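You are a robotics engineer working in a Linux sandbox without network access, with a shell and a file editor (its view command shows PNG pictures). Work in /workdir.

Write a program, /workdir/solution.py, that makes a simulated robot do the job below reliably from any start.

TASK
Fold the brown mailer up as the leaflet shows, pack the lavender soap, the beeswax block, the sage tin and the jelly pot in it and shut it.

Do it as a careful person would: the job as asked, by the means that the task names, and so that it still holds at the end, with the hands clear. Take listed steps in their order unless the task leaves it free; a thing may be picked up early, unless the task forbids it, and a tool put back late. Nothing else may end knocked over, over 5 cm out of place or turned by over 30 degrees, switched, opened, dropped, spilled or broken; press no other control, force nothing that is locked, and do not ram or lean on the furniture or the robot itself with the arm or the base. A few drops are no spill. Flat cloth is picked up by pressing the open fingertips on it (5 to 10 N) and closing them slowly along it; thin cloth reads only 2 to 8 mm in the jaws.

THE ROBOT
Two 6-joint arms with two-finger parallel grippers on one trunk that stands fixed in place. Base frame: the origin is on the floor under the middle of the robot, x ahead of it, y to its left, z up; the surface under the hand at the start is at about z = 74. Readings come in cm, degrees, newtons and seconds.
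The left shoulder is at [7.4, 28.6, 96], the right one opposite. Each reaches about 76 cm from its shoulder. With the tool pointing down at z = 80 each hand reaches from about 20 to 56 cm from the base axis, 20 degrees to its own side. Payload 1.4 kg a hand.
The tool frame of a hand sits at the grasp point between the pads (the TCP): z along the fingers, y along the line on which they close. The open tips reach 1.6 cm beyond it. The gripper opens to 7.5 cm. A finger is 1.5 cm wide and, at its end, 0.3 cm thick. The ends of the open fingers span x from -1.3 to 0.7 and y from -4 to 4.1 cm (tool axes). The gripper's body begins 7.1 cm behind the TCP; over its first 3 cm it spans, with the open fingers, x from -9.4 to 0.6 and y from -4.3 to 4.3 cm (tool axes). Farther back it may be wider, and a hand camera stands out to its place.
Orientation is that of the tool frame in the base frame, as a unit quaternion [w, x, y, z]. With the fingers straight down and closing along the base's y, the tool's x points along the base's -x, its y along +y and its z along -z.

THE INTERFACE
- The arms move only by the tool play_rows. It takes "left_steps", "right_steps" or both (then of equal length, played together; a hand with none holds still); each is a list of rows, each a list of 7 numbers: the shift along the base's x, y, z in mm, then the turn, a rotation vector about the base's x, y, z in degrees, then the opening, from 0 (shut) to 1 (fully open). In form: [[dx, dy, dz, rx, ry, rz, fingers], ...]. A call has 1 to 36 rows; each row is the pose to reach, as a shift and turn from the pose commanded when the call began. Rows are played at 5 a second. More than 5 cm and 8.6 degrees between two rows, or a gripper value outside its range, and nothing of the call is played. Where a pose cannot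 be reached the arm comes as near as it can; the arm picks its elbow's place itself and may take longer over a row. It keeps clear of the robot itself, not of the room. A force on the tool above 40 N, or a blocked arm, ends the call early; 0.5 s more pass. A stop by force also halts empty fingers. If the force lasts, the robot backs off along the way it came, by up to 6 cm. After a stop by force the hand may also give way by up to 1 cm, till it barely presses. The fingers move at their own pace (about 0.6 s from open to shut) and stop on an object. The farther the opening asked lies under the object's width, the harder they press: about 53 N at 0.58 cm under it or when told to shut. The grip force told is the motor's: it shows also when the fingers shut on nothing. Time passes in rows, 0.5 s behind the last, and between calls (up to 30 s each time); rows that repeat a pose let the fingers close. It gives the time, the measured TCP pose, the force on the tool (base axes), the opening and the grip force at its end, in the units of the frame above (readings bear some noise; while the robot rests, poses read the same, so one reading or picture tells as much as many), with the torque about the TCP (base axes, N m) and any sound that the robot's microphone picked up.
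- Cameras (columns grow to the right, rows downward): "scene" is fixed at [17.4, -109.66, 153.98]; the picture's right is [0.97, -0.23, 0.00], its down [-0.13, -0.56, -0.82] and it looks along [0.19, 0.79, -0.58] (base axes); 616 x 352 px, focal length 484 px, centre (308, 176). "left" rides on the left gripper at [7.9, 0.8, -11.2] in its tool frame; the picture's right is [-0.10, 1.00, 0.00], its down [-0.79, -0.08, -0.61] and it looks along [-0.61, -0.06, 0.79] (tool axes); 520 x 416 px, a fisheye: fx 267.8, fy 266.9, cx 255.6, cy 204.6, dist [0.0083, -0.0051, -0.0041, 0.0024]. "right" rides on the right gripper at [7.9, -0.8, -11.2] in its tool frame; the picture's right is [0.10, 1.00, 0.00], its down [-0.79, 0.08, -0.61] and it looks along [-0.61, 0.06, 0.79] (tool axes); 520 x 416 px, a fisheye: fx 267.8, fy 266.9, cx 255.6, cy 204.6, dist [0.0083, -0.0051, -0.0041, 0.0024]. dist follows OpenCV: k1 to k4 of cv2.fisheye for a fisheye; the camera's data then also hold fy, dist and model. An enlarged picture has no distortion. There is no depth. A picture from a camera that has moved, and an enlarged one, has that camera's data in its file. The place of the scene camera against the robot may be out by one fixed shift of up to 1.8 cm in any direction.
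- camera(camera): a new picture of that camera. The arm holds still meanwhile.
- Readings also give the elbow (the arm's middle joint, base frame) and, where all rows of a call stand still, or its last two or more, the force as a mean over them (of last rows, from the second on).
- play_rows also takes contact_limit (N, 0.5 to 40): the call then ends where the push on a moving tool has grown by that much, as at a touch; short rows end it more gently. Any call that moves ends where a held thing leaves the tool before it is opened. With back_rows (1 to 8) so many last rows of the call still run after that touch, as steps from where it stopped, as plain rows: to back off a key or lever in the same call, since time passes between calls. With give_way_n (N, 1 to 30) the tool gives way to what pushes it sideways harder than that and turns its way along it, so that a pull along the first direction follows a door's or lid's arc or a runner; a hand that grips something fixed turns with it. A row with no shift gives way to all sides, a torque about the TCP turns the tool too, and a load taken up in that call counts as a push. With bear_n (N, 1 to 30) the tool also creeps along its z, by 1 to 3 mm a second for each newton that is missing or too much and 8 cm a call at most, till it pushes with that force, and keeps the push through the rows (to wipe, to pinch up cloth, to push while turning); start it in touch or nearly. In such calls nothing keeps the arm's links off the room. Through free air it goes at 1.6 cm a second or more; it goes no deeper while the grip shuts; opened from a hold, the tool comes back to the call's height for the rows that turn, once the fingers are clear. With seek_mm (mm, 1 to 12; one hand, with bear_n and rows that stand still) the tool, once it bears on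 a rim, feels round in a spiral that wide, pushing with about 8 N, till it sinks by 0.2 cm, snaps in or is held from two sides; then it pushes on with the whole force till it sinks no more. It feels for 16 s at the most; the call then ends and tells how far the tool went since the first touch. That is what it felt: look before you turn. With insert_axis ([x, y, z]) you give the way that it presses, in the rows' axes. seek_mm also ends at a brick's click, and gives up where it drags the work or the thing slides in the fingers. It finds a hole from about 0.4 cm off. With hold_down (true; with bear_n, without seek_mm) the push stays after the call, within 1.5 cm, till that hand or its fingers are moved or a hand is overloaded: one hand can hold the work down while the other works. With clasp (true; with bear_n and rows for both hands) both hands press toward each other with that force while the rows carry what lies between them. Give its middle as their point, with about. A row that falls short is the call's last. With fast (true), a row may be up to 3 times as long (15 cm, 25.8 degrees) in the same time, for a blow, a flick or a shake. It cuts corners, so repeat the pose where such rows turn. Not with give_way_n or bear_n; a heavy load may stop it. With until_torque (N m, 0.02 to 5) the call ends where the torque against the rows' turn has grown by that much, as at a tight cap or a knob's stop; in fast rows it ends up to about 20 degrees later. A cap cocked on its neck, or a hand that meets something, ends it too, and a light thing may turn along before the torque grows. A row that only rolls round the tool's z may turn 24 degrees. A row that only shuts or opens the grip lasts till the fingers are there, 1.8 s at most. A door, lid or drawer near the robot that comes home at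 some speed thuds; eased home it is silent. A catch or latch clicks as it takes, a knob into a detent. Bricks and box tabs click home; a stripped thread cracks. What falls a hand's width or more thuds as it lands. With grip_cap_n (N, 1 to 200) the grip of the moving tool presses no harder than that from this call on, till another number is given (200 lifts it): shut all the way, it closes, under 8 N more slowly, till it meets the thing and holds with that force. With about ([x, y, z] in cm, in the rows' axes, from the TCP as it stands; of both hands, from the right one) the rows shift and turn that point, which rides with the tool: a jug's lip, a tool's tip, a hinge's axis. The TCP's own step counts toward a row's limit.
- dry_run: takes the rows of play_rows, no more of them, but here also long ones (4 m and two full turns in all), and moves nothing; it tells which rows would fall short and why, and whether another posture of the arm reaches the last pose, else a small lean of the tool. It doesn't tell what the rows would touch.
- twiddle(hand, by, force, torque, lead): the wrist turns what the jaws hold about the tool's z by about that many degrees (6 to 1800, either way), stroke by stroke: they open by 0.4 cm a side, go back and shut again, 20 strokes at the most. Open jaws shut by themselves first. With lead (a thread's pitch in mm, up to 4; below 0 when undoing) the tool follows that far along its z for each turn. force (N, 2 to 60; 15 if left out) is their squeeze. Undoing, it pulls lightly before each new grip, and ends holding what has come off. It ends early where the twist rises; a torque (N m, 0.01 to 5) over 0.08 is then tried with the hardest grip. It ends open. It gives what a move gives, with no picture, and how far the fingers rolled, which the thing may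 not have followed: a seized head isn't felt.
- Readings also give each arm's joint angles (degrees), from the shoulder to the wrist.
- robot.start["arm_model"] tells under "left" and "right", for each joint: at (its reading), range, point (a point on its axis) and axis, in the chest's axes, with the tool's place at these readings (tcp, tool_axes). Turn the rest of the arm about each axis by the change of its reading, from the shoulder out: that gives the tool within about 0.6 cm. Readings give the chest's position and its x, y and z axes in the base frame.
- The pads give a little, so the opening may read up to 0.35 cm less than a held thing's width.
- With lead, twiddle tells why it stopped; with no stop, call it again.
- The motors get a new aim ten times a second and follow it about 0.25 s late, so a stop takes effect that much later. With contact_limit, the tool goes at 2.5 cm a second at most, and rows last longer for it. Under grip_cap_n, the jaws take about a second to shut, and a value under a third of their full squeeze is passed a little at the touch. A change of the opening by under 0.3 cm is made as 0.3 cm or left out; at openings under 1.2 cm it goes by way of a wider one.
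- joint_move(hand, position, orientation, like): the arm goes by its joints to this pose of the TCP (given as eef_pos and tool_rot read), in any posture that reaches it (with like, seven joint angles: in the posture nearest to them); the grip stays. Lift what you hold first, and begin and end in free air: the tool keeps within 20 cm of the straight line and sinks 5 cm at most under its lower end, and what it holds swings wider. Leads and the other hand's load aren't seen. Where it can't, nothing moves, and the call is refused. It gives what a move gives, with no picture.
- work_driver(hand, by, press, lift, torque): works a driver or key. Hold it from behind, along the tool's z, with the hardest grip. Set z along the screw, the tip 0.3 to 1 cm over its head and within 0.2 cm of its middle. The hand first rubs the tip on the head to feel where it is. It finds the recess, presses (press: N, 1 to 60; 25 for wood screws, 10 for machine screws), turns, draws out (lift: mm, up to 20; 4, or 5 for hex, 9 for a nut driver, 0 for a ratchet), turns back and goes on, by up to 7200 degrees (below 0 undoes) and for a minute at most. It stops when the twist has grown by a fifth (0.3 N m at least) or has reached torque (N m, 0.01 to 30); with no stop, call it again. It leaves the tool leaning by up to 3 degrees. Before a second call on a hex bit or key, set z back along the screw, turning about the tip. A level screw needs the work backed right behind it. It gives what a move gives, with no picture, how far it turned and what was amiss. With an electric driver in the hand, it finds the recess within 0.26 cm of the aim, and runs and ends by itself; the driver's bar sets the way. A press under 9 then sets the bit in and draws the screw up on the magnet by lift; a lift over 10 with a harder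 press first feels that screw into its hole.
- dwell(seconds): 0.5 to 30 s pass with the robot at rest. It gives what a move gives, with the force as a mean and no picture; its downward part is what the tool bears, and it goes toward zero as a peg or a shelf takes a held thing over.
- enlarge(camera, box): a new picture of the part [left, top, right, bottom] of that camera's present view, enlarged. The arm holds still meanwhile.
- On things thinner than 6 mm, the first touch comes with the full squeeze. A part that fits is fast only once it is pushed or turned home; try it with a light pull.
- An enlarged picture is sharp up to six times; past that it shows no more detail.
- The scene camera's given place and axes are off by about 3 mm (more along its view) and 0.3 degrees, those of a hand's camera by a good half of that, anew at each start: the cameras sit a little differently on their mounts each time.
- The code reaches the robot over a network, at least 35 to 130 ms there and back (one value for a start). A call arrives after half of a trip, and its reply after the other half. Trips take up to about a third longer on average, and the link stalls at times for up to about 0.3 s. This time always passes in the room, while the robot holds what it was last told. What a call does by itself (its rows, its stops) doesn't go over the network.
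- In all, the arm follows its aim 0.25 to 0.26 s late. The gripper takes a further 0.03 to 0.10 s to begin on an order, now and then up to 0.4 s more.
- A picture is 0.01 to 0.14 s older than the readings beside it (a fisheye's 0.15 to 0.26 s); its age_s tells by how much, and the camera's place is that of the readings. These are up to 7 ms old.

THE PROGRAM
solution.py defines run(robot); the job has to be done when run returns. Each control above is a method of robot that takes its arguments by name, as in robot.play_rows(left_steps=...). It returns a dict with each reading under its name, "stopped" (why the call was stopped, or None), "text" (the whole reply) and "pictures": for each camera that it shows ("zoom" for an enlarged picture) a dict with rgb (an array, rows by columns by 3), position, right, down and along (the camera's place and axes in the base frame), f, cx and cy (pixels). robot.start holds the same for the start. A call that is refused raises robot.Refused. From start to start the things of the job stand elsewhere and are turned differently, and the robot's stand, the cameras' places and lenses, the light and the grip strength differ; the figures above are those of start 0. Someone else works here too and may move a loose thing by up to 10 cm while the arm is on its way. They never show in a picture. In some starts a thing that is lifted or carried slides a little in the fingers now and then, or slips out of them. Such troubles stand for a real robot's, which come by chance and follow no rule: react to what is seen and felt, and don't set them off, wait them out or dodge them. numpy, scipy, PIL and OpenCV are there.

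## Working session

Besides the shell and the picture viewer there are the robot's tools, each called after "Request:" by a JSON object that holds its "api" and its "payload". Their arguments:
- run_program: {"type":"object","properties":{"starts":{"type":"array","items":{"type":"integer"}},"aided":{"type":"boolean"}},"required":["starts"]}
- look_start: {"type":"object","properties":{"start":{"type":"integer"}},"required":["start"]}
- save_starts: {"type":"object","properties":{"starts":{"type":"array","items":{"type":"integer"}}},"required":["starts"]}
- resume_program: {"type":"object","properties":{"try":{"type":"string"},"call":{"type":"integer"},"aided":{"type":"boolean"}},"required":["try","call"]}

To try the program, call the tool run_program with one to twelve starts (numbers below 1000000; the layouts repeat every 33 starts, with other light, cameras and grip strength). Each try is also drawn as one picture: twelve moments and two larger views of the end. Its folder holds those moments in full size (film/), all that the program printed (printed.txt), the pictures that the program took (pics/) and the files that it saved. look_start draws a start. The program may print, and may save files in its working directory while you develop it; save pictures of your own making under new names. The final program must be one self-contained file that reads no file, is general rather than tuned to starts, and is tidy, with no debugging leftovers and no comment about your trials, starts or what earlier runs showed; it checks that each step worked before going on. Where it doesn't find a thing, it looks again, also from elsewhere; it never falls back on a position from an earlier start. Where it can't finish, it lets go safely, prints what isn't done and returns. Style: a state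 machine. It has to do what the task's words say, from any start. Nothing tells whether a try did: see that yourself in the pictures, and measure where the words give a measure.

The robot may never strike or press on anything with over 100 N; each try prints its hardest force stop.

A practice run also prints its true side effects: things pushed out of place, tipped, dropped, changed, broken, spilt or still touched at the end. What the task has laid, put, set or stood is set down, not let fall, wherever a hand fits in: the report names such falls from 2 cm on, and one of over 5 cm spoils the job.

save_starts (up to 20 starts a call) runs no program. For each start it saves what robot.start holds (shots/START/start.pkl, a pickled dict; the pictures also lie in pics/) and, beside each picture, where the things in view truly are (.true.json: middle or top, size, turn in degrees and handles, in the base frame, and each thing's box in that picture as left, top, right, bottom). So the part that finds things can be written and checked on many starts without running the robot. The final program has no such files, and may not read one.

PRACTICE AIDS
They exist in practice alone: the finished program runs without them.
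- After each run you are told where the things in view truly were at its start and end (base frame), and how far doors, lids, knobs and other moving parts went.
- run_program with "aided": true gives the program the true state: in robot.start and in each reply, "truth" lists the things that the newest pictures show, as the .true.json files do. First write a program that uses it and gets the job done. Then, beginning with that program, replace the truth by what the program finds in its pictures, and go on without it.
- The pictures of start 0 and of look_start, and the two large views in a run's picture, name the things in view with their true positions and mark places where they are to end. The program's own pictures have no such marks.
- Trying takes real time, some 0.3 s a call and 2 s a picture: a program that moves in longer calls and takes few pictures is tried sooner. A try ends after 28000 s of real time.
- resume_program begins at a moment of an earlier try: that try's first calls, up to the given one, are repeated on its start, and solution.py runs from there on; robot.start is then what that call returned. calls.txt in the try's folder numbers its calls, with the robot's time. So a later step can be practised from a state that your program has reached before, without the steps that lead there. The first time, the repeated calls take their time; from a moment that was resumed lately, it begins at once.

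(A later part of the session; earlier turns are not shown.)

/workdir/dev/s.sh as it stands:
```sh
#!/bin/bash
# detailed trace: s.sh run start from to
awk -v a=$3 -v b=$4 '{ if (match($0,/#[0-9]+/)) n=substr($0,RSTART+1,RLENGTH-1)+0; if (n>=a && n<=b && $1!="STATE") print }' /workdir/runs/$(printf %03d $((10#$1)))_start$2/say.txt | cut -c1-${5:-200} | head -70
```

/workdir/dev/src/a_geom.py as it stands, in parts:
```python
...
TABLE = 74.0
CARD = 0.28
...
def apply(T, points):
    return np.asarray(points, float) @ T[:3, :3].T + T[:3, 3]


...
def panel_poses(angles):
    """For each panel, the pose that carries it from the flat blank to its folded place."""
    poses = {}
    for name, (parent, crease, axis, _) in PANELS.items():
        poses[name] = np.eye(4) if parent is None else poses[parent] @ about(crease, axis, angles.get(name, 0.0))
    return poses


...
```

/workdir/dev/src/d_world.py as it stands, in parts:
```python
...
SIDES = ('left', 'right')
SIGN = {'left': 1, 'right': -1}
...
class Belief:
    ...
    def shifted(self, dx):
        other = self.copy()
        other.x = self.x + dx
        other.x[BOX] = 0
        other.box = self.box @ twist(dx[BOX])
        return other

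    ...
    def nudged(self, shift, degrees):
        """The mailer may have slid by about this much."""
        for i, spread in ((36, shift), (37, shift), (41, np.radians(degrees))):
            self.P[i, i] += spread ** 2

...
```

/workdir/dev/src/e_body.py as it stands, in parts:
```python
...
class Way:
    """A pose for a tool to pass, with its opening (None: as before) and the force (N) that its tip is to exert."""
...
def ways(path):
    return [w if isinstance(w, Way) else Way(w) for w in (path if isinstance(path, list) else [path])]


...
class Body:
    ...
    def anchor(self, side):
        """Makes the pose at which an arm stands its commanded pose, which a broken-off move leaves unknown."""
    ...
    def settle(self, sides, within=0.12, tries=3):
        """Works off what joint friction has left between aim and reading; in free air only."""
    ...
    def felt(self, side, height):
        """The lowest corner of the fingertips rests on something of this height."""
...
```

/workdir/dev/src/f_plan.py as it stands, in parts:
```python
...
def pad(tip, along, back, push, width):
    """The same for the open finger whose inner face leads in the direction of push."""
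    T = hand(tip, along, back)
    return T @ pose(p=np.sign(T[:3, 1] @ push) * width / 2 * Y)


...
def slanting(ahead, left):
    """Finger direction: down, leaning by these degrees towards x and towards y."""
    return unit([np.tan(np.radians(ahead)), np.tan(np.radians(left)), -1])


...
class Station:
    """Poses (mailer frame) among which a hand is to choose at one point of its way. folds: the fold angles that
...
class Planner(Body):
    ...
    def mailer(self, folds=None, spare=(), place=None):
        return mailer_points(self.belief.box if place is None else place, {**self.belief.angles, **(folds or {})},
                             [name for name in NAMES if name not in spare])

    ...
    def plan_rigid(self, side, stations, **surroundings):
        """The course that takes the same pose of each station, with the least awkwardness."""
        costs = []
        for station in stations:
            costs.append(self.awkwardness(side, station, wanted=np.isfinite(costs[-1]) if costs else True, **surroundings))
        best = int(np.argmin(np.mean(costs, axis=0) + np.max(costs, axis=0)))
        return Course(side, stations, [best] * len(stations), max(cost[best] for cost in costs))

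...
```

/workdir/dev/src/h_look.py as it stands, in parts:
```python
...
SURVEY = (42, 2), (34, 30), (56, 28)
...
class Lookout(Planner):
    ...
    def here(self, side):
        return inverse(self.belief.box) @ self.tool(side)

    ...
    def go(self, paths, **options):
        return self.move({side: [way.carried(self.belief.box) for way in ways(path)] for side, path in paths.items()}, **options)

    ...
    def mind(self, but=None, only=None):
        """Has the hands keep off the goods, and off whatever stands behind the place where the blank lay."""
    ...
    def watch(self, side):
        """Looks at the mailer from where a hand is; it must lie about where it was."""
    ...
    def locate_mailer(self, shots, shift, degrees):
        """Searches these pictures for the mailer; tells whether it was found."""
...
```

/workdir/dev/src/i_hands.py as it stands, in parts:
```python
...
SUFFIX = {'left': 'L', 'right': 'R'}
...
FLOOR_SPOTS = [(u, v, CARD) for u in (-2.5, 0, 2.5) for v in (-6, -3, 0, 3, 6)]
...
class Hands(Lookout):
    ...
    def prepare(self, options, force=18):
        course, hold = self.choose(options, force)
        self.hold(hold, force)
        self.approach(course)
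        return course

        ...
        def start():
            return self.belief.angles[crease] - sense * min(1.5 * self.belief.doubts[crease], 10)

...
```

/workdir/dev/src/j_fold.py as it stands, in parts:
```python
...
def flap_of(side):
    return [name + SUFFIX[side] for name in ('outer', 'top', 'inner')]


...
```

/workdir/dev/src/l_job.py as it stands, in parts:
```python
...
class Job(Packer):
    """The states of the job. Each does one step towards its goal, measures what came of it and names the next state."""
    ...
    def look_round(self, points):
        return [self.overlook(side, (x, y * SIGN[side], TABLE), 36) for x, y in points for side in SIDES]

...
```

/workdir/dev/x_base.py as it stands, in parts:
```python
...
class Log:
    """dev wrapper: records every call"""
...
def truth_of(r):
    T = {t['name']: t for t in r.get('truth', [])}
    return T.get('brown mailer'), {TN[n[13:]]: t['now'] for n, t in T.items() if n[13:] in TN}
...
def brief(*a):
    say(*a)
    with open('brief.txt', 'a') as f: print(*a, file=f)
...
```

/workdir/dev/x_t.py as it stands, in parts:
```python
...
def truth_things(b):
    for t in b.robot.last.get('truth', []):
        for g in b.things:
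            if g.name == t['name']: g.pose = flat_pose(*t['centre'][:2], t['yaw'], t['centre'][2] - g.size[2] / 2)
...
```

```bash
cd /workdir/dev; cat src/f_plan.py; cat x_r.py x_t.py
```

```text
# ---------------------------------------------------------------- keeping clear of things

PLATE_FRONT, PLATE_TOP = 15.0, 90.5
BLADE = ((1.2, -0.5, 0.4), (0.0, -1.5, 0.55), (-1.5, -2.8, 1.0), (-3.0, -4.0, 1.5), (-4.4, -5.4, 2.1), (-5.6, -8.2, 2.3))


def hand_balls(width):
    """Balls (x, y, z, radius; tool frame) that fill the hand, the fingers first."""
    fingers = [(x, s * min(width / 2 + t / 2, 4.3 - t / 2), z, max(t / 2, 0.3))
               for z, far, t in BLADE for s in (1, -1)
               for x in np.linspace(0.65 - max(t / 2, 0.3), far, 2 + int(-far / 1.8))]
    body = [(x, y, -7.55, 1.25) for x in (-8.3, -5.7, -3.1, -0.5) for y in (-3.2, -1.1, 1.1, 3.2)]
    wrist = [(-4.45, 0, z, 3.2) for z in (-11.0, -14.5, -18.0)]
    camera = [(7.9, 0, -11.2, 2.2), (4.5, 0, -11.3, 1.0), (2.5, 0, -11.3, 1.0), (0, 0, -11.3, 1.5)]
    return np.array(fingers + body + wrist + camera), len(fingers)


def arm_balls(belief, side, Q, width, load=None):
    """Centres (postures, balls, 3) and radii of the balls that fill hand and forearm."""
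    joints, foot, tip = belief.errors(side)
    R, p, points, axes = belief.chains[side].forward_many(np.atleast_2d(Q) + joints)
    balls, _ = hand_balls(width)
    if load is not None:
        balls = np.vstack([balls, load])
    s = np.linspace(0, 1, 6)[None, :, None]
    centres = np.concatenate([np.einsum('nij,mj->nmi', R, balls[:, :3] + tip) + p[:, None],
                              points[:, 2:3] * (1 - s) + points[:, 3:4] * s,
                              points[:, 4:5] + np.array([0.0, 3.8])[:, None] * axes[:, 4:5]], axis=1) + foot
    return centres, np.r_[balls[:, 3], 6.5, 6.5, 6.0, 5.2, 4.4, 4.4, 3.8, 4.3]


def room_needed(width, count):
    """Room (cm) that each of an arm's balls should keep from the things; none for the fingertips."""
    balls, _ = hand_balls(width)
    away = np.hypot(balls[:, 0], TIP - balls[:, 2])
    return np.r_[np.where(away < 2.0, 0.0, np.minimum(0.13 * away, 1.3)), np.full(count - len(balls), 1.5)]


def penalty(ratio):
    """Small where there is more room than needed (ratio 1), steep where there is none."""
    return np.exp(np.minimum(3 * (0.5 - ratio), 8))


def make_panel_points(step=0.7):
    grid = np.stack(np.meshgrid(np.arange(-13, 31, step), np.arange(-24, 24, step)), -1).reshape(-1, 2)
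    points = {}
    for i, name in enumerate(NAMES):
        inner = grid[inside_outline(PANELS[name][3], grid)]
        points[name] = np.vstack([np.c_[inner, np.full(len(inner), CARD / 2)], EDGE_PLACE[EDGE_PANEL == i]])
    return points


PANEL_POINTS = make_panel_points()


def mailer_points(box, angles, names=NAMES):
    poses = panel_poses(angles)
    return np.vstack([apply(box @ poses[name], PANEL_POINTS[name]) for name in names])


def tree_of(points):
    return cKDTree(points, leafsize=32, balanced_tree=False, compact_nodes=False)


def room_to(tree, centres, radii, enough=4.0):
    """Per posture and ball, the room to a tree's nearest point, up to what is enough."""
    room, bounds = np.zeros(centres.shape[:2]), np.ceil(radii + enough)
    for bound in np.unique(bounds):
        room[:, bounds == bound] = tree.query(centres[:, bounds == bound], distance_upper_bound=bound)[0]
    return np.minimum(room - radii, enough)


def room_to_plate(centres, radii):
    beyond = np.maximum(centres[..., [0, 2]] - (PLATE_FRONT, PLATE_TOP), 0)
    return (np.linalg.norm(beyond, axis=-1) - radii).min(axis=-1)


def room_between(centres, radii, others):
    """Per posture, the room between its balls and other balls (x, y, z, radius)."""
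    room, k = np.full(len(centres), 8.0), radii > 0.5
    for radius in np.unique(others[:, 3]):
        room = np.minimum(room, room_to(tree_of(others[others[:, 3] == radius, :3]), centres[:, k], radii[k] + radius, 8.0).min(axis=1))
    return room


class Route:
    """Finds a way in joint space that keeps one arm off the table, the robot and a cloud of points."""

    def __init__(self, belief, side, width, cloud, other, load=None):
        self.belief, self.side, self.width, self.load = belief, side, width, load
        self.tree, self.other = tree_of(cloud), other
        self.range = belief.chains[side].range + (6, -6)
        self.random = np.random.default_rng(0)

    def room(self, Q):
        """Per posture: room (cm) to the things, the table, the robot's plate and the other arm."""
        centres, radii = arm_balls(self.belief, self.side, Q, self.width, self.load)
        things = room_to(self.tree, centres, radii, 3.0).min(axis=1)
        table = (centres[..., 2] - radii).min(axis=1) - TABLE
        return np.c_[things, table, room_to_plate(centres, radii), room_between(centres, radii, self.other)]

    def free(self, a, b):
        count = 2 + int(np.abs(b - a) @ (0.9, 0.9, 0.8, 0.5, 0.4, 0.25) / 1.2)
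        Q = a + np.linspace(0, 1, count)[:, None] * (b - a)
        need = np.tile((2.2, 2.0, 1.0, 3.5), (count, 1))
        for end, room in self.ends:
            away = np.abs(Q - end) @ (0.7, 0.7, 0.6, 0.4, 0.3, 0.15)
            need = np.minimum(need, room - 0.25 + 0.12 * np.maximum(away[:, None] - 3, 0))
        return (self.room(Q[::4]) >= need[::4]).all() and (self.room(Q) >= need).all()

    def find(self, start, goal):
        self.ends = list(zip((start, goal), self.room(np.array([start, goal]))))
        if self.free(start, goal):
            return [start, goal]
        trees = [[[start]], [[goal]]]
        for attempt in range(700):
            mine, theirs = trees[attempt % 2], trees[1 - attempt % 2]
            spread = np.array([14, 14, 16, 18, 18, 20]) * min(0.4 + attempt / 60, 2.0)
            aim = start + self.random.random() * (goal - start) + spread * self.random.normal(size=6)
            aim = np.clip(aim, *self.range.T)
            branch = min(mine, key=lambda path: np.abs(path[-1] - aim).sum())
            reach = np.abs(aim - branch[-1]).max()
            aim = branch[-1] + (aim - branch[-1]) * min(1.0, self.random.uniform(4, 40) / reach)
            if not self.free(branch[-1], aim):
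                continue
            mine.append(branch + [aim])
            for path in sorted(theirs, key=lambda path: np.abs(path[-1] - aim).sum())[:2]:
                if self.free(aim, path[-1]):
                    whole = mine[-1] + path[::-1]
                    return self.shortened(whole if attempt % 2 == 0 else whole[::-1])
        return None

    def shortened(self, path):
        for _ in range(2):
            path = [a + s * (b - a) for a, b in zip(path, path[1:]) for s in (0, 0.5)] + [path[-1]]
            short, i = [path[0]], 0
            while i < len(path) - 1:
                i = next((j for j in range(len(path) - 1, i + 1, -1) if self.free(path[i], path[j])), i + 1)
                short.append(path[i])
            path = short
        return path


# ---------------------------------------------------------------- choosing how a hand stands

AWKWARD = 3.0
NOTHING = np.zeros((0, 4))
EYE, SIGHT = np.array([7.9, 0, -11.2]), unit([-0.3, 0, 1])


def hand(tip, along, back):
    """Tool pose with the fingers' ends at tip, pointing along, the camera's side towards back."""
    z = unit(along)
    x = unit(np.asarray(back, float) - z * np.dot(back, z))
    return pose(np.array([x, np.cross(z, x), z]).T, np.asarray(tip, float) - TIP * z)


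def pad(tip, along, back, push, width):
    """The same for the open finger whose inner face leads in the direction of push."""
    T = hand(tip, along, back)
    return T @ pose(p=np.sign(T[:3, 1] @ push) * width / 2 * Y)


def drawn_back(T, distance):
    return T @ pose(p=-distance * Z)


def leaning(towards, degrees):
    """Finger direction: down, leaning by degrees towards a heading."""
    return heading(towards) * np.sin(np.radians(degrees)) - Z * np.cos(np.radians(degrees))


def slanting(ahead, left):
    """Finger direction: down, leaning by these degrees towards x and towards y."""
    return unit([np.tan(np.radians(ahead)), np.tan(np.radians(left)), -1])


def make_attitudes():
    """Turns of a hand: fingers down or leaning by up to 70 degrees, rolled in steps of 20."""
    return np.array([turn(heading(towards + 90), -lean) @ turn(Z, back) @ np.diag([1.0, -1, -1])
                     for lean in range(0, 71, 10)
                     for towards in np.linspace(0, 360, max(1, round(36 * np.sin(np.radians(lean)))), endpoint=False)
                     for back in range(0, 360, 20)])


ATTITUDES = make_attitudes()


def touching(point, towards, attitudes=ATTITUDES):
    """Poses, one for each attitude, in which the shut fingertips touch this point as they push towards a direction."""
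    poses = np.tile(np.eye(4), (len(attitudes), 1, 1))
    slopes = towards @ attitudes[:, :, :2]
    corner = np.einsum('nij,nj->ni', attitudes[:, :, :2], np.clip(8 * slopes, -1, 1) * (0.6, 0.3))
    poses[:, :3, :3] = attitudes
    poses[:, :3, 3] = point - corner - TIP * attitudes[:, :, 2]
    return poses


def viewing(point, distance, attitudes=ATTITUDES):
    """Poses, one for each attitude, in which the hand's camera has a free view of a point."""
    poses = np.tile(np.eye(4), (len(attitudes), 1, 1))
    poses[:, :3, :3] = attitudes
    poses[:, :3, 3] = point - attitudes @ (EYE + distance * SIGHT)
    return poses


class Station:
    """Poses (mailer frame) among which a hand is to choose at one point of its way. folds: the fold angles that
    will have changed by then; spare: the panels that the hand is to touch there; place: where the mailer will have got to."""

    def __init__(self, poses, grip=0.0, push=(0, 0, 0), folds=None, spare=(), dislike=0.0, place=None):
        self.poses, self.grip, self.push, self.place = np.array(poses), grip, np.array(push, float), place
        self.folds, self.spare, self.dislike = folds or {}, spare, dislike + np.zeros(len(poses))

    def way(self, i):
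        return Way(self.poses[i], self.grip, self.push)


class Course:
    """The pose that a hand has chosen at each of its stations, and the greatest awkwardness among them."""

    def __init__(self, side, stations, picks, cost):
        self.side, self.stations, self.picks, self.cost = side, stations, picks, cost
        self.ways = [station.way(i) for station, i in zip(stations, picks)]


class Planner(Body):
    """Chooses poses and routes that keep clear of the mailer, the other things and the robot."""

    def __init__(self, robot):
        super().__init__(robot)
        self.cloud = np.array([[200.0, 0, 0]])

    def balls(self, side, Q=None, width=None):
        arm = self.arms[side]
        Q = np.vstack([arm.q, arm.braced(arm.aim, arm.push)]) if Q is None else Q
        centres, radii = arm_balls(self.belief, side, Q, arm.width if width is None else width)
        balls = np.c_[centres.reshape(-1, 3), np.tile(radii, len(centres))]
        return balls[balls[:, 3] > 0.5]

    def swept(self, course):
        """Balls that fill the room which an arm takes up along its course."""
        box, balls = self.belief.box, []
        for way in course.ways:
            q = self.belief.postures(course.side, box @ way.T[None])[0]
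            balls.append(self.balls(course.side, np.vstack([q, self.arms[course.side].braced(q, box[:3, :3] @ way.push)]), way.grip))
        balls = np.vstack(balls)
        return balls[np.unique(np.round(balls * (1, 1, 1, 10)), axis=0, return_index=True)[1]]

    def mailer(self, folds=None, spare=(), place=None):
        return mailer_points(self.belief.box if place is None else place, {**self.belief.angles, **(folds or {})},
                             [name for name in NAMES if name not in spare])

    def wake(self, course):
        """Points that fill the room through which the card swings along a course."""
        marks = [{**self.belief.angles, **station.folds} for station in course.stations]
        points = np.vstack([self.mailer({name: a[name] + s * (b[name] - a[name]) for name in a})
                            for a, b in zip(marks, marks[1:]) if a != b for s in np.linspace(0, 1, 7)] + [self.mailer()])
        return points[np.unique(np.round(points) @ (1, 1e3, 1e6), return_index=True)[1]]

    def awkwardness(self, side, station, others=NOTHING, cloud=NOTHING[:, :3], wanted=True):
        """For each pose of a station, a cost that grows as it nears the joints' ends, the things, the robot or other balls."""
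        arm, box = self.arms[side], self.belief.box if station.place is None else station.place
        Q, room = self.belief.postures(side, box @ station.poses)
        braced = arm.braced(Q, box[:3, :3] @ station.push)
        room = np.minimum(room, arm.chain.room(braced) + 2)
        total = np.full(len(Q), np.inf)
        i = np.flatnonzero((room > 3) & np.isfinite(station.dislike) & wanted)
        if not len(i):
            return total
        centres, radii = arm_balls(self.belief, side, Q[i], station.grip)
        need = room_needed(station.grip, len(radii))
        k = need > 0
        card = tree_of(np.vstack([self.mailer(station.folds, station.spare, box), cloud]))
        free = np.minimum(room_to(card, centres[:, k], radii[k] + CARD / 2, 2 * need[k]), centres[:, k, 2] - TABLE - radii[k])
        cost = penalty(room[i] / 14) + penalty((free / need[k]).min(axis=1)) + station.dislike[i]
        keep = cost < max(cost.min(), AWKWARD) + 2
        i, cost, centres = i[keep], cost[keep], centres[keep]
        free = room_to(tree_of(self.cloud), centres, radii)
        cost += penalty((free / np.maximum(need, 0.4)).min(axis=1))
        centres, radii = np.concatenate([centres, arm_balls(self.belief, side, braced[i], station.grip)[0]], axis=1), np.r_[radii, radii]
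        cost += penalty((room_to_plate(centres, radii) - 1) / 2)
        for part in np.array_split(np.argsort(cost), 1 + len(i) * len(others) // 200000):
            if cost[part[0]] < total.min():
                total[i[part]] = cost[part] + penalty((room_between(centres[part], radii, others) - 1.5) / 3)
        return total

    def plan_rigid(self, side, stations, **surroundings):
        """The course that takes the same pose of each station, with the least awkwardness."""
        costs = []
        for station in stations:
            costs.append(self.awkwardness(side, station, wanted=np.isfinite(costs[-1]) if costs else True, **surroundings))
        best = int(np.argmin(np.mean(costs, axis=0) + np.max(costs, axis=0)))
        return Course(side, stations, [best] * len(stations), max(cost[best] for cost in costs))

    def plan_supple(self, side, stations, **surroundings):
        """The course with the least awkwardness and turning in all."""
        costs = [self.awkwardness(side, station, **surroundings) for station in stations]
        usable = [np.argsort(cost)[:max(1, min(500, np.isfinite(cost).sum()))] for cost in costs]
        quats = [Rot.from_matrix(station.poses[i, :3, :3]).as_quat() for station, i in zip(stations, usable)]
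        total, came = costs[0][usable[0]], []
        for k in range(1, len(stations)):
            turned = 2 * np.degrees(np.arccos(np.minimum(np.abs(quats[k - 1] @ quats[k].T), 1)))
            paths = total[:, None] + (turned / 32) ** 2 + np.maximum(turned - 35, 0)
            came.append(paths.argmin(axis=0))
            total = paths.min(axis=0) + costs[k][usable[k]]
        chain = [int(total.argmin())]
        for step in reversed(came):
            chain.insert(0, step[chain[0]])
        picks = [i[k] for i, k in zip(usable, chain)]
        return Course(side, stations, picks, max(total.min() / len(stations), *(cost[i] for cost, i in zip(costs, picks))))

    def route(self, side, way, load=None):
        """Postures that take one tool through free air to a pose (base frame); None if no way is found."""
        arm = self.arms[side]
        width = max(arm.grip if way.grip is None else way.grip, arm.width)
        route = Route(self.belief, side, width, np.vstack([self.cloud, self.mailer()]), self.balls(OTHER[side]), load)
        return route.find(arm.aim, self.posture(side, way.T))
import traceback
SHORT = lambda k: k.replace('frontear', 'fe').replace('backear', 'be').replace('outer', 'o').replace('inner', 'i').replace('wing', 'w').replace('top', 't')
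TRUE, TOLD = {}, {}
_add = Log.add
def add(s, name, kw, r):
    _add(s, name, kw, r)
    for t in r.get('truth', []): TRUE[t['name']] = t
Log.add = add
def summary(b):
    m, a = truth_of({'truth': list(TRUE.values())}); out = []; B = b.belief
    if m:
        p = (*m['centre'][:2], wrap(m['yaw'] + 90), m['tilt'])
        if np.abs(np.subtract(p, TOLD.get('box', (0,) * 4)) * (1, 1, .3, .3)).max() > .8: TOLD['box'] = p; out.append('BOX %.1f %.1f %d' % p[:3] + (' t%d' % p[3]) * (p[3] > 1))
        e = np.r_[B.box[:2, 3] - p[:2], wrap(yaw_of(B.box) - p[2])]
        if np.abs(e * (1, 1, .4)).max() > 1.5: out.append('boxerr%s' % e)
    for k, v in B.angles.items():
        t = a.get(k, v)
        if abs(t - TOLD.get(k, 0)) > 4 or abs(t - v) > 5: TOLD[k] = t; out.append('%s %d' % (SHORT(k), round(t)) + ('(b%d)' % round(v)) * int(abs(t - v) > 3))
    for g in b.things:
        t = TRUE.get(g.name); k = g.name.split()[1]
        if t and g.pose is not None:
            e = np.r_[g.pose[:2, 3] - t['centre'][:2], 0 if g.round else wrap(yaw_of(g.pose) - t['yaw'], 180) / 10]; p = (*t['centre'], t['tilt'] / 10, *e)
            if np.abs(np.subtract(p, TOLD.setdefault(k, (*p[:4], 0, 0, 0)))).max() > 2:
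                TOLD[k] = p; c = apply(inverse(flat_pose(*m['centre'][:2], m['yaw'] + 90)), t['centre']) if m else np.zeros(3) + 99
                out.append('%s %s' % (k.upper(), 'in%s' % c if abs(c[:2]).max() < 10 else np.array(t['centre'])) + (' t%d' % t['tilt']) * (t['tilt'] > 2) + (' err%s' % e) * int(np.abs(e).max() > 1.5))
    return re.sub(r' +', ' ', ' '.join(out)).replace('[ ', '[').replace(' ]', ']')
DID = []; FAILS = []; DONE = []
def noted(name):
    f = getattr(Job, name)
    def w(self, *a, **k):
        c = self.clicks; DID.append(name + ''.join(':' + (x[0] if x in SIDES else SHORT(x)) for x in a[:1] if isinstance(x, str))); r = f(self, *a, **k)
        if self.clicks > c: DID[-1] += '=%d' % (self.clicks - c)
        return r
    setattr(Job, name, w)
for _n in 'flick_ear pry bend haul scoop_front raise_flap roll press_home turn_wing turn_tuck shut_lid'.split(): noted(_n)
class Stop(Exception): pass
STOP = globals().get('STOP')
def staged(name):
    f = getattr(Job, name)
    def w(self):
        if name != 'recover':
            self.state = name; save_state(self, str(self.robot.n))
            if name == STOP: raise Stop()
        n = self.robot.n; DID.clear()
        try: r = f(self)
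        except Exception as e:
            brief('#%d %s' % (n, name), *DID, '!! #%d' % self.robot.n, type(e).__name__[:3], str(e)[:110], '@', '<'.join([x.name for x in traceback.extract_tb(e.__traceback__) if x.name != 'w'][:0:-1]), '|', summary(self))
            FAILS.append(self.state)
            if FAILS.count(self.state) >= (5 if self.state in ('clear', 'pack') else 3) and isinstance(e, Trouble): raise Stop()
            raise
        if self.robot.n > n: brief('#%d %s' % (n, name), *DID, '|', summary(self)); DONE.append(tuple(DID))
        if DID and DONE[-3 - ('flick_ear' in DID[0] or 'raise_flap' in DID[0]):].count(tuple(DID)) >= 3 + ('flick_ear' in DID[0] or 'raise_flap' in DID[0]) + (name == 'back_wall' and 'bend' in DID[0]): raise Stop()
        if DID and (DONE.count(tuple(DID)) == 6 or sum(d[0] == DID[0] for d in DONE if d and d[0][:4] == 'roll') == 3): raise Stop()
        return r
    setattr(Job, name, w)
for _n in list(TRIES) + ['recover']: staged(_n)
def run(robot):
    t = time.time()
    if 'STATE' in globals():
        b = resume(robot, Job); first = b.state; b.survey = lambda: first
        for x in b.robot.last.get('truth', []): TRUE[x['name']] = x
        summary(b)
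    else: b = Job(Log(robot))
    try: b.work()
    except Stop: pass
    brief('END #%d cpu %.0f real %.0f' % (b.robot.n, time.process_time(), time.time() - t))
import inspect, time
def describe(T):
    z = T[:3, 2]; return '(%d %d c%d)' % (np.degrees(np.arctan2(z[0], -z[2])), np.degrees(np.arctan2(z[1], -z[2])), yaw_of(T))
SEEN = {}
def changes(b):
    m, a = truth_of(b.robot.last); out = []
    if m:
        p = (*m['centre'][:2], m['yaw'] + 90, m['tilt'])
        if np.abs(np.subtract(p, SEEN.get('box', (0,) * 4)) * (1, 1, .2, .2)).max() > .25: SEEN['box'] = p; out.append('BOX %.1f %.1f %d t%d' % p)
    for k, v in a.items():
        if abs(v - SEEN.get(k, 0)) > 1.9: SEEN[k] = v; out.append('%s %d' % (k, round(v)))
    for t in b.robot.last.get('truth', []):
        if not t['name'].startswith('brown') and 'centre' in t:
            p = (*t['centre'], t.get('tilt', 0))
            if np.abs(np.subtract(p, SEEN.get(t['name'], (0,) * 4)) * (1, 1, 1, .1)).max() > .3:
                SEEN[t['name']] = p; out.append('%s %s t%d' % (t['name'].split()[1].upper(), apply(inverse(b.belief.box), t['centre']), p[3]))
    snd = [l[:90] for l in b.robot.last['text'].split('\n') if re.search('sound|heard|reach|would|click', l)]
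    return ' '.join(out + snd + ([str(b.robot.last['stopped'])[:90]] if b.robot.last['stopped'] else []))
def caller():
    return '<'.join('%s' % f.function for f in inspect.stack(0)[2:7] if f.function not in ('go', 'shove', 'move', 'w', 'bring', 'prepare', 'approach', '<lambda>', 'watch', 'dev_shove'))[:22]
def traced(cls, name, after):
    f = getattr(cls, name)
    def w(self, *a, **k):
        t = time.process_time(); r = f(self, *a, **k); after(self, r, time.process_time() - t, *a); return r
    setattr(cls, name, w)
def _move(b, r, t, paths):
    Bi = inverse(b.belief.box); s = ''
    for h in paths:
        if h == getattr(b, 'holder', None) and len(paths) > 1: continue
        p = apply(Bi @ b.tool(h), TIP * Z); s += ' %s%s lag%s F%s w%.1f' % (h[0], p, apply(Bi @ b.aimed(h), TIP * Z) - p, np.round(b.arms[h].force).astype(int), b.arms[h].width)
    say('#%d' % b.robot.n, caller() + re.sub(r' +', ' ', s).replace('[ ', '[').replace(' ]', ']'), '|', changes(b))
def _follow(b, r, t, side, *a):
    c = changes(b)
    if c or not r: say('#%d' % b.robot.n, 'TRAVEL', side, r, c)
def _plan(b, c, t, side, *a):
  if not re.search('plan_setting|overlook|prying', '<'.join(f.function for f in inspect.stack(0)[2:7])): say('   plan', caller(), side[0], '%.1f' % c.cost, '%.0fs' % t, describe(c.ways[0].T), describe(c.ways[-1].T), apply(c.ways[0].T, TIP * Z))
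def _route(b, r, t, side, *a):
    if r is None or t > 8: say('   route', side, r is not None, '%.0fs' % t)
traced(Body, 'move', _move); traced(Body, 'follow', _follow); traced(Planner, 'plan_rigid', _plan); traced(Planner, 'plan_supple', _plan); traced(Planner, 'route', _route)
def sync(b, spread=1.5):
    m, a = truth_of(b.robot.last)
    for k, v in a.items(): b.belief.expect(k, v, spread if abs(v) > 1 else .2)
def truth_box(b):
    m, a = truth_of(b.robot.last)
    if m:
        b.belief.box = flat_pose(m['centre'][0], m['centre'][1], m['yaw'] + 90)
        for i, s in ((36, .15), (37, .15), (41, .008)): b.belief.reset(i, s)
    sync(b)
def truth_things(b):
    for t in b.robot.last.get('truth', []):
        for g in b.things:
            if g.name == t['name']: g.pose = flat_pose(*t['centre'][:2], t['yaw'], t['centre'][2] - g.size[2] / 2)
_shove = Hands.shove
def dev_shove(self, side, path, speed=1.0):
    slow = globals().get('SLOW')
    if not slow: return _shove(self, side, path, speed)
    for way in path:
        _shove(self, side, [way], speed)
        if 'h' in slow: self.robot.camera(camera=side)
        if 'o' in slow: self.robot.camera(camera=OTHER[side])
        if 'LAST' in globals() and self.robot.n > int(LAST): raise Stop()
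Hands.shove = dev_shove
```

```bash
cd /workdir/dev; grep -n "CARD =\|CARD,\s.*=\|^TIP\|JOINT_FRICTION =\|JOINT_STIFFNESS =\|JOINT_LAG =" src/*.py | head; ./s.sh 083 14 277 310 170; echo; ./s.sh 083 23 290 330 170 | grep -n "flick" | head -12; sed -n '/^def make_panels/,/^NAMES/p' src/a_geom.py
```

```text
src/a_geom.py:14:CARD = 0.28
src/a_geom.py:16:TIP = 1.6
src/d_world.py:10:JOINT_FRICTION = np.array([0.3, 1.2, 0.8, 0.75, 0.8, 0.8])
src/d_world.py:11:JOINT_LAG = np.array([0, 0, 0, 0.45, 0.45, 0.45])
src/d_world.py:12:JOINT_STIFFNESS = np.array([80.0, 80, 80, 10, 10, 10])
src/i_hands.py:293:                    + [Station(panel_poses({**angles, **folds})[panel] @ grips, CARD, folds=folds, spare=spare, place=place)
   #277 look r 0.7 [41.3 -1. ] 5.1 backearR 85~2(86)
#278 let_go<hold l[0.1 3.5 2.3] lag[-0.2 -0.1 0.4] F[0 0 -1] w0.0 | 
   #280 look l 0.82 [41.3 -0.8] 5.2 
#281 touch_down<hold l[-2.2 -0.2 1.3] lag[0.2 -0.2 -0.] F[0 0 1] w0.0 | 
#283 touch_down<hold l[-2.2 -0.1 0.1] lag[0.1 -0.2 0.2] F[1 -1 3] w0.0 | 
#284 bear_down<hold l[-2.9 0.2 -0.7] lag[0.9 -0.6 1.1] F[2 -3 25] w0.0 | 
   #286 look r 0.85 [41.4 -1.1] 5.7 
#287 flick<raise_flap r[-0.3 -22.2 0.6] lag[-0.3 -0.1 -1.] F[-1 0 7] w3.0 | 
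#288 flick<raise_flap r[-0.3 -22.2 0.6] lag[-0.2 -0.1 -0.3] F[-1 1 6] w3.0 | 
#289 flick<raise_flap r[-0.5 -21.7 0.4] lag[-0. 0.2 -0.1] F[1 -4 7] w3.1 | 
#290 flick<raise_flap r[-0.5 -20.6 0.5] lag[0. -0.8 -0.2] F[-1 -2 0] w3.1 | 
#291 flick<raise_flap r[-0.6 -20.7 0.4] lag[0.1 -0.7 -0.1] F[-1 -2 4] w3.1 | 
#293 flick<raise_flap r[-1.4 -19.2 9.1] lag[0.5 -0.4 1.] F[-1 1 -2] w3.0 | 
   #294 look r 0.8 [41.2 -1.1] 4.9 outerR -0~1(1)
   #296 look r 0.75 [41.3 -1. ] 4.8 outerR -0~1(1)
#277 side_walls raise_flap:r | 
   plan plan_flick<plan_flap_f r 0.0 0s (0 10 c180) (0 10 c180) [ -0.5 -22.3   1.8]
   #300 look r 0.89 [41.3 -0.9] 5.1 
#301 flick<raise_flap r[-0.4 -22.5 0.5] lag[-0.2 0.2 -0.7] F[0 0 5] w3.0 | 
#302 flick<raise_flap r[-0.4 -22.5 0.4] lag[-0.1 0.3 -0.1] F[0 0 4] w3.0 | 
#303 flick<raise_flap r[-0.5 -21.1 0.4] lag[-0. -0.3 -0.1] F[-1 -2 4] w3.0 | 
#305 flick<raise_flap r[-1.2 -19.1 8.8] lag[0.6 -0.4 1.3] F[-1 0 0] w3.0 | 
   #306 look r 0.74 [41.2 -1. ] 4.8 outerR -0~1(0)
   #308 look r 0.78 [41.2 -0.9] 4.7 outerR 0~1(0)
#296 side_walls raise_flap:r | 
   plan plan_flick<plan_flap_f r 0.0 0s (0 10 c180) (0 10 c180) [ -0.5 -22.3   1.8]
#308 side_walls raise_flap:r | 
   plan plan_flick<plan_flap_f r 0.0 0s (0 10 c180) (0 10 c180) [ -0.5 -22.3   1.8]

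31:   plan plan_flick<plan_flap_f r 0.0 0s (0 10 c180) (0 10 c180) [ -0.5 -22.3   1.8]
32:   plan plan_hold<choose<flick l 0.8 1s (16 -26 c-176) (16 -26 c-176) [ 0.6 -0.2  0.6]
def make_panels():
    """name: (parent, point on the crease, axis of the fold, outline)."""
    panels = {
        'floor': (None, (0, 0), X, mirrored([(-6.15, 9.83), (6.15, 9.83)])),
        'front': ('floor', (-6.15, 0), Y, mirrored([(-11.35, .3), (-11.7, .8), (-12.38, 1.05), (-12.38, 9.5), (-6.15, 9.5)])),
        'back': ('floor', (6.15, 0), -Y, mirrored([(6.15, 9.5), (12.42, 9.5)])),
        'lid': ('back', (12.42, 0), -Y, mirrored([(12.42, 8.72), (24.38, 8.72)])),
        'tuck': ('lid', (24.38, 0), -Y, mirrored([(24.38, 8.15), (27.7, 8.15), (28.75, 7.85), (29.55, 7.05), (29.85, 6.0)])),
    }
    ear = [(12.2, 9.5), (12.0, 12.75), (10.63, 15.2), (6.9, 15.2), (6.48, 14.75), (6.48, 9.5)]
    wing = [(12.65, 8.72), (12.8, 9.4), (13.2, 10.4), (14.1, 11.55), (15.3, 12.55), (17.7, 14.0), (21.75, 14.0), (23.6, 8.72)]
    inner = [(-5.85, 16.81), (-5.55, 22.87), (-4.4, 22.87), (-4.2, 23.17), (-2.2, 23.17), (-2.0, 22.87),
             (2.0, 22.87), (2.2, 23.17), (4.2, 23.17), (4.4, 22.87), (5.55, 22.87), (5.85, 16.81)]
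    for side, s in (('L', 1), ('R', -1)):
        for name, parent, crease, outline in (
                ('outer' + side, 'floor', 9.83, [(-6.25, 9.83), (-6.25, 16.12), (6.25, 16.12), (6.25, 9.83)]),
                ('top' + side, 'outer' + side, 16.12, [(-5.87, 16.12), (-5.87, 16.81), (5.87, 16.81), (5.87, 16.12)]),
                ('inner' + side, 'top' + side, 16.81, inner),
                ('frontear' + side, 'front', 9.5, [(-u, v) for u, v in ear]),
                ('backear' + side, 'back', 9.5, ear),
                ('wing' + side, 'lid', 8.72, wing)):
            panels[name] = (parent, (0, s * crease), s * X, [(u, s * v) for u, v in outline])
    return {name: (parent, np.array([*crease, CARD / 2]), axis, np.array(outline, float))
            for name, (parent, crease, axis, outline) in panels.items()}


PANELS = make_panels()
NAMES = list(PANELS)
```

```bash
cd /workdir/dev; cat x_base.py | head -70; cat build.py; cat b.sh
```

```text
import json, pickle
class Log:
    """dev wrapper: records every call"""
    def __init__(s, robot):
        s.r = robot; s.start = robot.start; s.Refused = robot.Refused; s.log = []; s.last = robot.start
        s.f = open('log.pkl', 'wb'); s.n = 0; s.add('start', {}, robot.start)
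    def add(s, name, kw, r):
        pickle.dump(dict(n=s.n, name=name, kw=kw, r={k: v for k, v in r.items() if k != 'pictures'}), s.f); s.f.flush()
    def __getattr__(s, name):
        def call(**kw):
            r = getattr(s.r, name)(**kw); s.n += 1; s.add(name, kw, r); s.last = r
            return r
        return call

np.set_printoptions(precision=1, suppress=True, linewidth=200)
TN = {'front wall': 'front', 'back wall': 'back', 'lid': 'lid', 'tuck flap': 'tuck'}
for _s, _n in (('L', 'left'), ('R', 'right')):
    TN.update({_n + ' outer wall': 'outer' + _s, _n + ' wall top': 'top' + _s, _n + ' inner wall': 'inner' + _s, _n + ' front ear': 'frontear' + _s, _n + ' back ear': 'backear' + _s, _n + ' lid wing': 'wing' + _s})
def truth_of(r):
    T = {t['name']: t for t in r.get('truth', [])}
    return T.get('brown mailer'), {TN[n[13:]]: t['now'] for n, t in T.items() if n[13:] in TN}
def tell(b, tag, *sides):
    m, a = truth_of(b.robot.last)
    s = ' '.join('%s %s>%s F%s w%.1f' % (h[0], apply(inverse(b.belief.box) @ b.tool(h), [0, 0, TIP]), apply(inverse(b.belief.box) @ b.aimed(h), [0, 0, TIP]), np.round(b.arms[h].force), b.arms[h].width) for h in sides)
    snd = [l for l in b.robot.last['text'].split('\n') if 'sound' in l or 'heard' in l]
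    say('#%d' % b.robot.n, tag, s, '|', m and '%s %d %d' % (m['centre'], m['yaw'] + 90, m['tilt']), {k: round(v, 1) if abs(v) < 10 else round(v) for k, v in a.items() if abs(v) > 2}, b.robot.last['stopped'] or '', *snd)
def zoom(b, point=None, size=45):
    c = b.scene
    p = (b.belief.box[:3, 3] + [0, 0, 4] if point is None else apply(b.belief.box, point)) - c['position']; z = p @ c['along']
    u = c['cx'] + c['f'] * (p @ c['right']) / z; v = c['cy'] + c['f'] * (p @ c['down']) / z; w = max(52, c['f'] * size / z / 2)
    return b.robot.enlarge(camera='scene', box=[int(max(0, u - w)), int(max(0, v - w * .57)), int(min(616, u + w)), int(min(352, v + w * .57))])
def dev_start(robot):
    b = Body(Log(robot)); b.scene = {k: v for k, v in robot.start['pictures']['scene'].items() if k != 'rgb'}; m, _ = truth_of(robot.start)
    b.belief.box = flat_pose(m['centre'][0], m['centre'][1], m['yaw'] + 90)
    for i, s in ((36, .5), (37, .5), (41, .01)): b.belief.reset(i, s)
    return b
def dump_obj(o):
    if isinstance(o, Thing): return ('THING', o.name, {k: v for k, v in o.__dict__.items() if k not in ('tint', 'edges', 'tinted', 'shell')})
    if isinstance(o, View): return ('OBJ', 'View', {k: v for k, v in o.__dict__.items() if k in ('height', 'width', 'f', 'centre', 'dist', 'read_pose')})
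    if isinstance(o, (Belief, Chain, Arm)): return ('OBJ', type(o).__name__, {k: dump_obj(v) for k, v in o.__dict__.items()})
    if isinstance(o, dict): return {k: dump_obj(v) for k, v in o.items()}
    if isinstance(o, list): return [dump_obj(v) for v in o]
    return o
def load_obj(o):
    if isinstance(o, tuple) and len(o) == 3 and isinstance(o[0], str) and o[0] == 'THING':
        r = [t for t in make_things() if t.name == o[1]][0]; r.__dict__.update(o[2]); return r
    if isinstance(o, tuple) and len(o) == 3 and isinstance(o[0], str) and o[0] == 'OBJ':
        r = object.__new__(globals()[o[1]]); r.__dict__.update({k: load_obj(v) for k, v in o[2].items()}); return r
    if isinstance(o, dict): return {k: load_obj(v) for k, v in o.items()}
    if isinstance(o, list): return [load_obj(v) for v in o]
    return o
def save_state(b, tag):
    d = {k: dump_obj(v) for k, v in b.__dict__.items() if k not in ('robot', 'reply', 'overview', 'survey')}
    pickle.dump((d, b.robot.n, {k: v for k, v in b.robot.last.items() if k != 'pictures'}), open('state_%s.pkl' % tag, 'wb'))
    say('STATE', tag, 'at call', b.robot.n)
def resume(robot, cls=None):
    import base64, zlib
    def unlike(x):
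        d, n, last = x[0]; s = robot.start
        if 'left_joint angles' in s: return sum(np.linalg.norm(d['arms'][h][2]['read_pose'][:3, 3] - s[h + '_eef_pos']) for h in SIDES)
        return sum(np.linalg.norm((d['arms'][h][2]['read_pose'] @ d['mounts'][h])[:3, 3] - p['position']) for h, p in s['pictures'].items() if h in SIDES)
    (d, n, last), opts = min(((pickle.loads(zlib.decompress(base64.b64decode(s))), o) for s, o in STATE), key=unlike)
    globals().update(opts)
    b = object.__new__(cls or Body); b.__dict__.update({k: load_obj(v) for k, v in d.items()}); b.robot = Log(robot); b.robot.n = n; b.robot.last = last; b.reply = last; b.overview = [None]
    b.clicks = getattr(b, 'clicks', 0)
    for a in b.arms.values(): a.adrift = getattr(a, 'adrift', True)
    return b
def say(*a):
    with open('say.txt', 'a') as f: print(*a, file=f)

import sys,glob
def text(extra=()):
    return ''.join(open(f).read() for f in sorted(glob.glob('/workdir/dev/src/*.py')))+''.join('\n\n'+open(f).read() for f in extra)
if __name__=='__main__':
    import base64,zlib,pickle
    args=[a for a in sys.argv[1:] if ':' not in a and '=' not in a]; t=text(['/workdir/dev/x_base.py']+['/workdir/dev/'+a for a in args] if args else [])
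    states=[]
    for a in sys.argv[1:]:
        if ':' in a:
            k,tag,*opts=a.split(':'); f=glob.glob('/workdir/runs/%s/state_%s.pkl'%(k,tag))[0]
            print(f, 'call', pickle.load(open(f,'rb'))[1])
            states.append((base64.b64encode(zlib.compress(open(f,'rb').read())),dict(o.split('=') for o in opts)))
        elif '=' in a: t+='\n%s=%r\n'%tuple(a.split('='))
    if states: t+='\nSTATE=%r\n'%states
    compile(t,'solution.py','exec')
    open('/workdir/solution.py','w').write(t)
#!/bin/bash
# brief of the newest (or given) run: b.sh [run] [tail]
n=${1:-$(ls /workdir/runs | sed "s/_.*//" | sort -n | tail -1)}; n=$(printf %03d $((10#$n)))
for d in $(ls -d /workdir/runs/${n}_* | sort -V); do echo "== ${d##*/}"; cat $d/brief.txt 2>/dev/null | tail -n ${2:-60} | cut -c1-260; grep -A12 Traceback $d/printed.txt | tail -n 6; done
```

```bash
cd /workdir/dev; cat > x_f.py <<'E'
import time
def run(robot):
    t0 = time.time()
    b = Job(Log(robot))
    shots = b.look_round(SURVEY[:1])
    b.locate_mailer(shots, 20, 180)
    b.far_end = b.mailer()[:, 0].max(); truth_things(b); b.mind()
    rng = np.random.default_rng(int(robot.start['left_eef_pos'][0] * 100))
    def planner(side, kind, lean, ahead, inwards, back=None):
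        s = SIGN[side]
        names, edge, marks = (flap_of(side), (-0.5, 22.87), [((3, 2, 2), 4), ((8, 4, 4), 4)]) if kind == 'flap' else (['backear' + SUFFIX[side]], (8.9, 15.2), [([6], 3.5), ([11], 3.3)])
        def station(folds, inw, up, shift):
            tip = apply(panel_poses({**b.belief.angles, **folds})[names[-1]], (edge[0], s * edge[1], 0.05)) + shift
            return Station([pad(tip, slanting(ahead, -lean * s), k * X, -s * Y, 3.0) for k in ([back] if back else (-1, 1))], 3.0, (0, -s * inw, up), folds, names)
        flat = dict.fromkeys(names, 0.0)
        return b.plan_rigid(side, [station(flat, 0, 0, (0, 0.9 * s, 1.5)), station(flat, 0, 0, 0)] + [station(dict(zip(names, f)), inwards, up, 0) for f, up in marks])
    def height(side, kind):
        a = truth_of(b.robot.last)[1]; k = SUFFIX[side]
        return a['backear' + k] if kind == 'ear' else a['outer' + k] + 0.52 * a['top' + k] + 0.47 * a['inner' + k]
    for kind in ('flap', 'ear'):
        side = min(SIDES, key=lambda h: planner(h, kind, 10, 0, 4).cost); s = SIGN[side]
        try: course = b.prepare([(partial(planner, side, kind, 10, 0, 4), FLOOR_SPOTS)], 28)
        except Trouble as e: brief(kind, e); continue
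        back = (-1, 1)[course.picks[0]]
        combos = list(itertools.product((0, 6, 12, 20), (3.5, 5, 6.5), (0, 12))); rng.shuffle(combos)
        for k, (lean, f, ahead) in enumerate([(10, 4, 0)] + combos[:19]):
            course = planner(side, kind, lean, ahead, f, back)
            if course.cost > 2.5: continue
            proc = 'A' if k == 0 else rng.choice(['A', 'B'])
            try:
                b.go({side: course.ways[0]}); b.settle([side], 0.12, 1)
                rest = height(side, kind)
                inw, T = -s * Y, course.ways[1].T
                b.go({side: [shifted(T, -0.9 * inw - 0.5 * Z), Way(shifted(T, -0.9 * inw), None, -6 * Z)]}, speed=0.5)
                z0 = b.tip(side)[2]
                if k == 0: b.felt(side, TABLE); z0 = b.tip(side)[2]
                if proc == 'A': b.go({side: [Way(T, None, f * inw - 4 * Z), Way(T, None, f * inw - 2 * Z)]}, speed=0.5, leading=0)
                else: b.go({side: [Way(T, None, 8 * inw - 6 * Z), Way(T, None, f * inw - 5 * Z)]}, speed=0.5, leading=0)
                over, dz = (b.here(side)[:3, 3] - T[:3, 3]) @ inw, b.tip(side)[2] - z0
                if k == 0: b.robot.enlarge(camera=side, box=[170, 130, 340, 266])
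                b.go({side: course.ways[2:]}, speed=0.9, ramp=4, leading=0)
                h1 = height(side, kind); o1 = (b.here(side)[:3, 3] - course.ways[-1].T[:3, 3]) @ inw
                if k == 0: b.robot.enlarge(camera=side, box=[170, 130, 340, 266])
                b.robot.dwell(seconds=2); h2 = height(side, kind)
                brief('FL', kind, side[0], back, proc, lean, f, ahead, '%.1f %.2f %.2f %.1f %.1f %.1f' % (rest, over, dz, o1, h1, h2))
                flatten = shifted(T, 1.5 * inw + CARD * Z)
                b.go({side: [shifted(T, -1.5 * inw + 3 * Z), shifted(flatten, 3.2 * Z), flatten, Way(flatten, None, -7 * Z), Way(flatten, None, -7 * Z), shifted(flatten, 1.5 * Z)]}, speed=2)
                if k % 6 == 5: b.belief.nudged(0.2, 0.7); b.watch(side)
            except Trouble as e: brief('TR', e); b.anchor(side)
    brief('END #%d real %.0f' % (b.robot.n, time.time() - t0))
E
sed -n 70,100p x_base.py; python3 build.py x_f.py
```

```text
def brief(*a):
    say(*a)
    with open('brief.txt', 'a') as f: print(*a, file=f)
_digest = Body.digest
def dev_digest(self, shot, *a):
    prior = self.belief; share = _digest(self, shot, *a)
    m, a = truth_of(self.robot.last); B = self.belief
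    say('   #%d look %s %s' % (self.robot.n, shot['side'][0], share and round(share, 2)), B.box[:2, 3], '%.1f' % yaw_of(B.box), ' '.join('%s %.0f~%.0f(%s)' % (k, v, B.doubts[k], '%.0f' % a[k] if k in a else '?') for k, v in B.angles.items() if prior.doubts[k] > 2.6 or abs(v - a.get(k, v)) > 5))
    return share
Body.digest = dev_digest

_shoot = Body.shoot
def dev_shoot(self, side):
    import inspect
    shot = _shoot(self, side); pic = dict(self.robot.last['pictures'][side]); pic['rgb'] = cv2.imencode('.png', pic['rgb'])[1]
    pickle.dump(dict(belief=dump_obj(self.belief), shot={k: v for k, v in shot.items() if k != 'view'}, pic=pic, truth=self.robot.last.get('truth', []), things=dump_obj(getattr(self, 'things', [])),
                     by=[f.function for f in inspect.stack(0)[1:8]], tag=getattr(self, 'tag', '')), open('shot_%d.pkl' % self.robot.n, 'wb'))
    return shot
Body.shoot = dev_shoot
```

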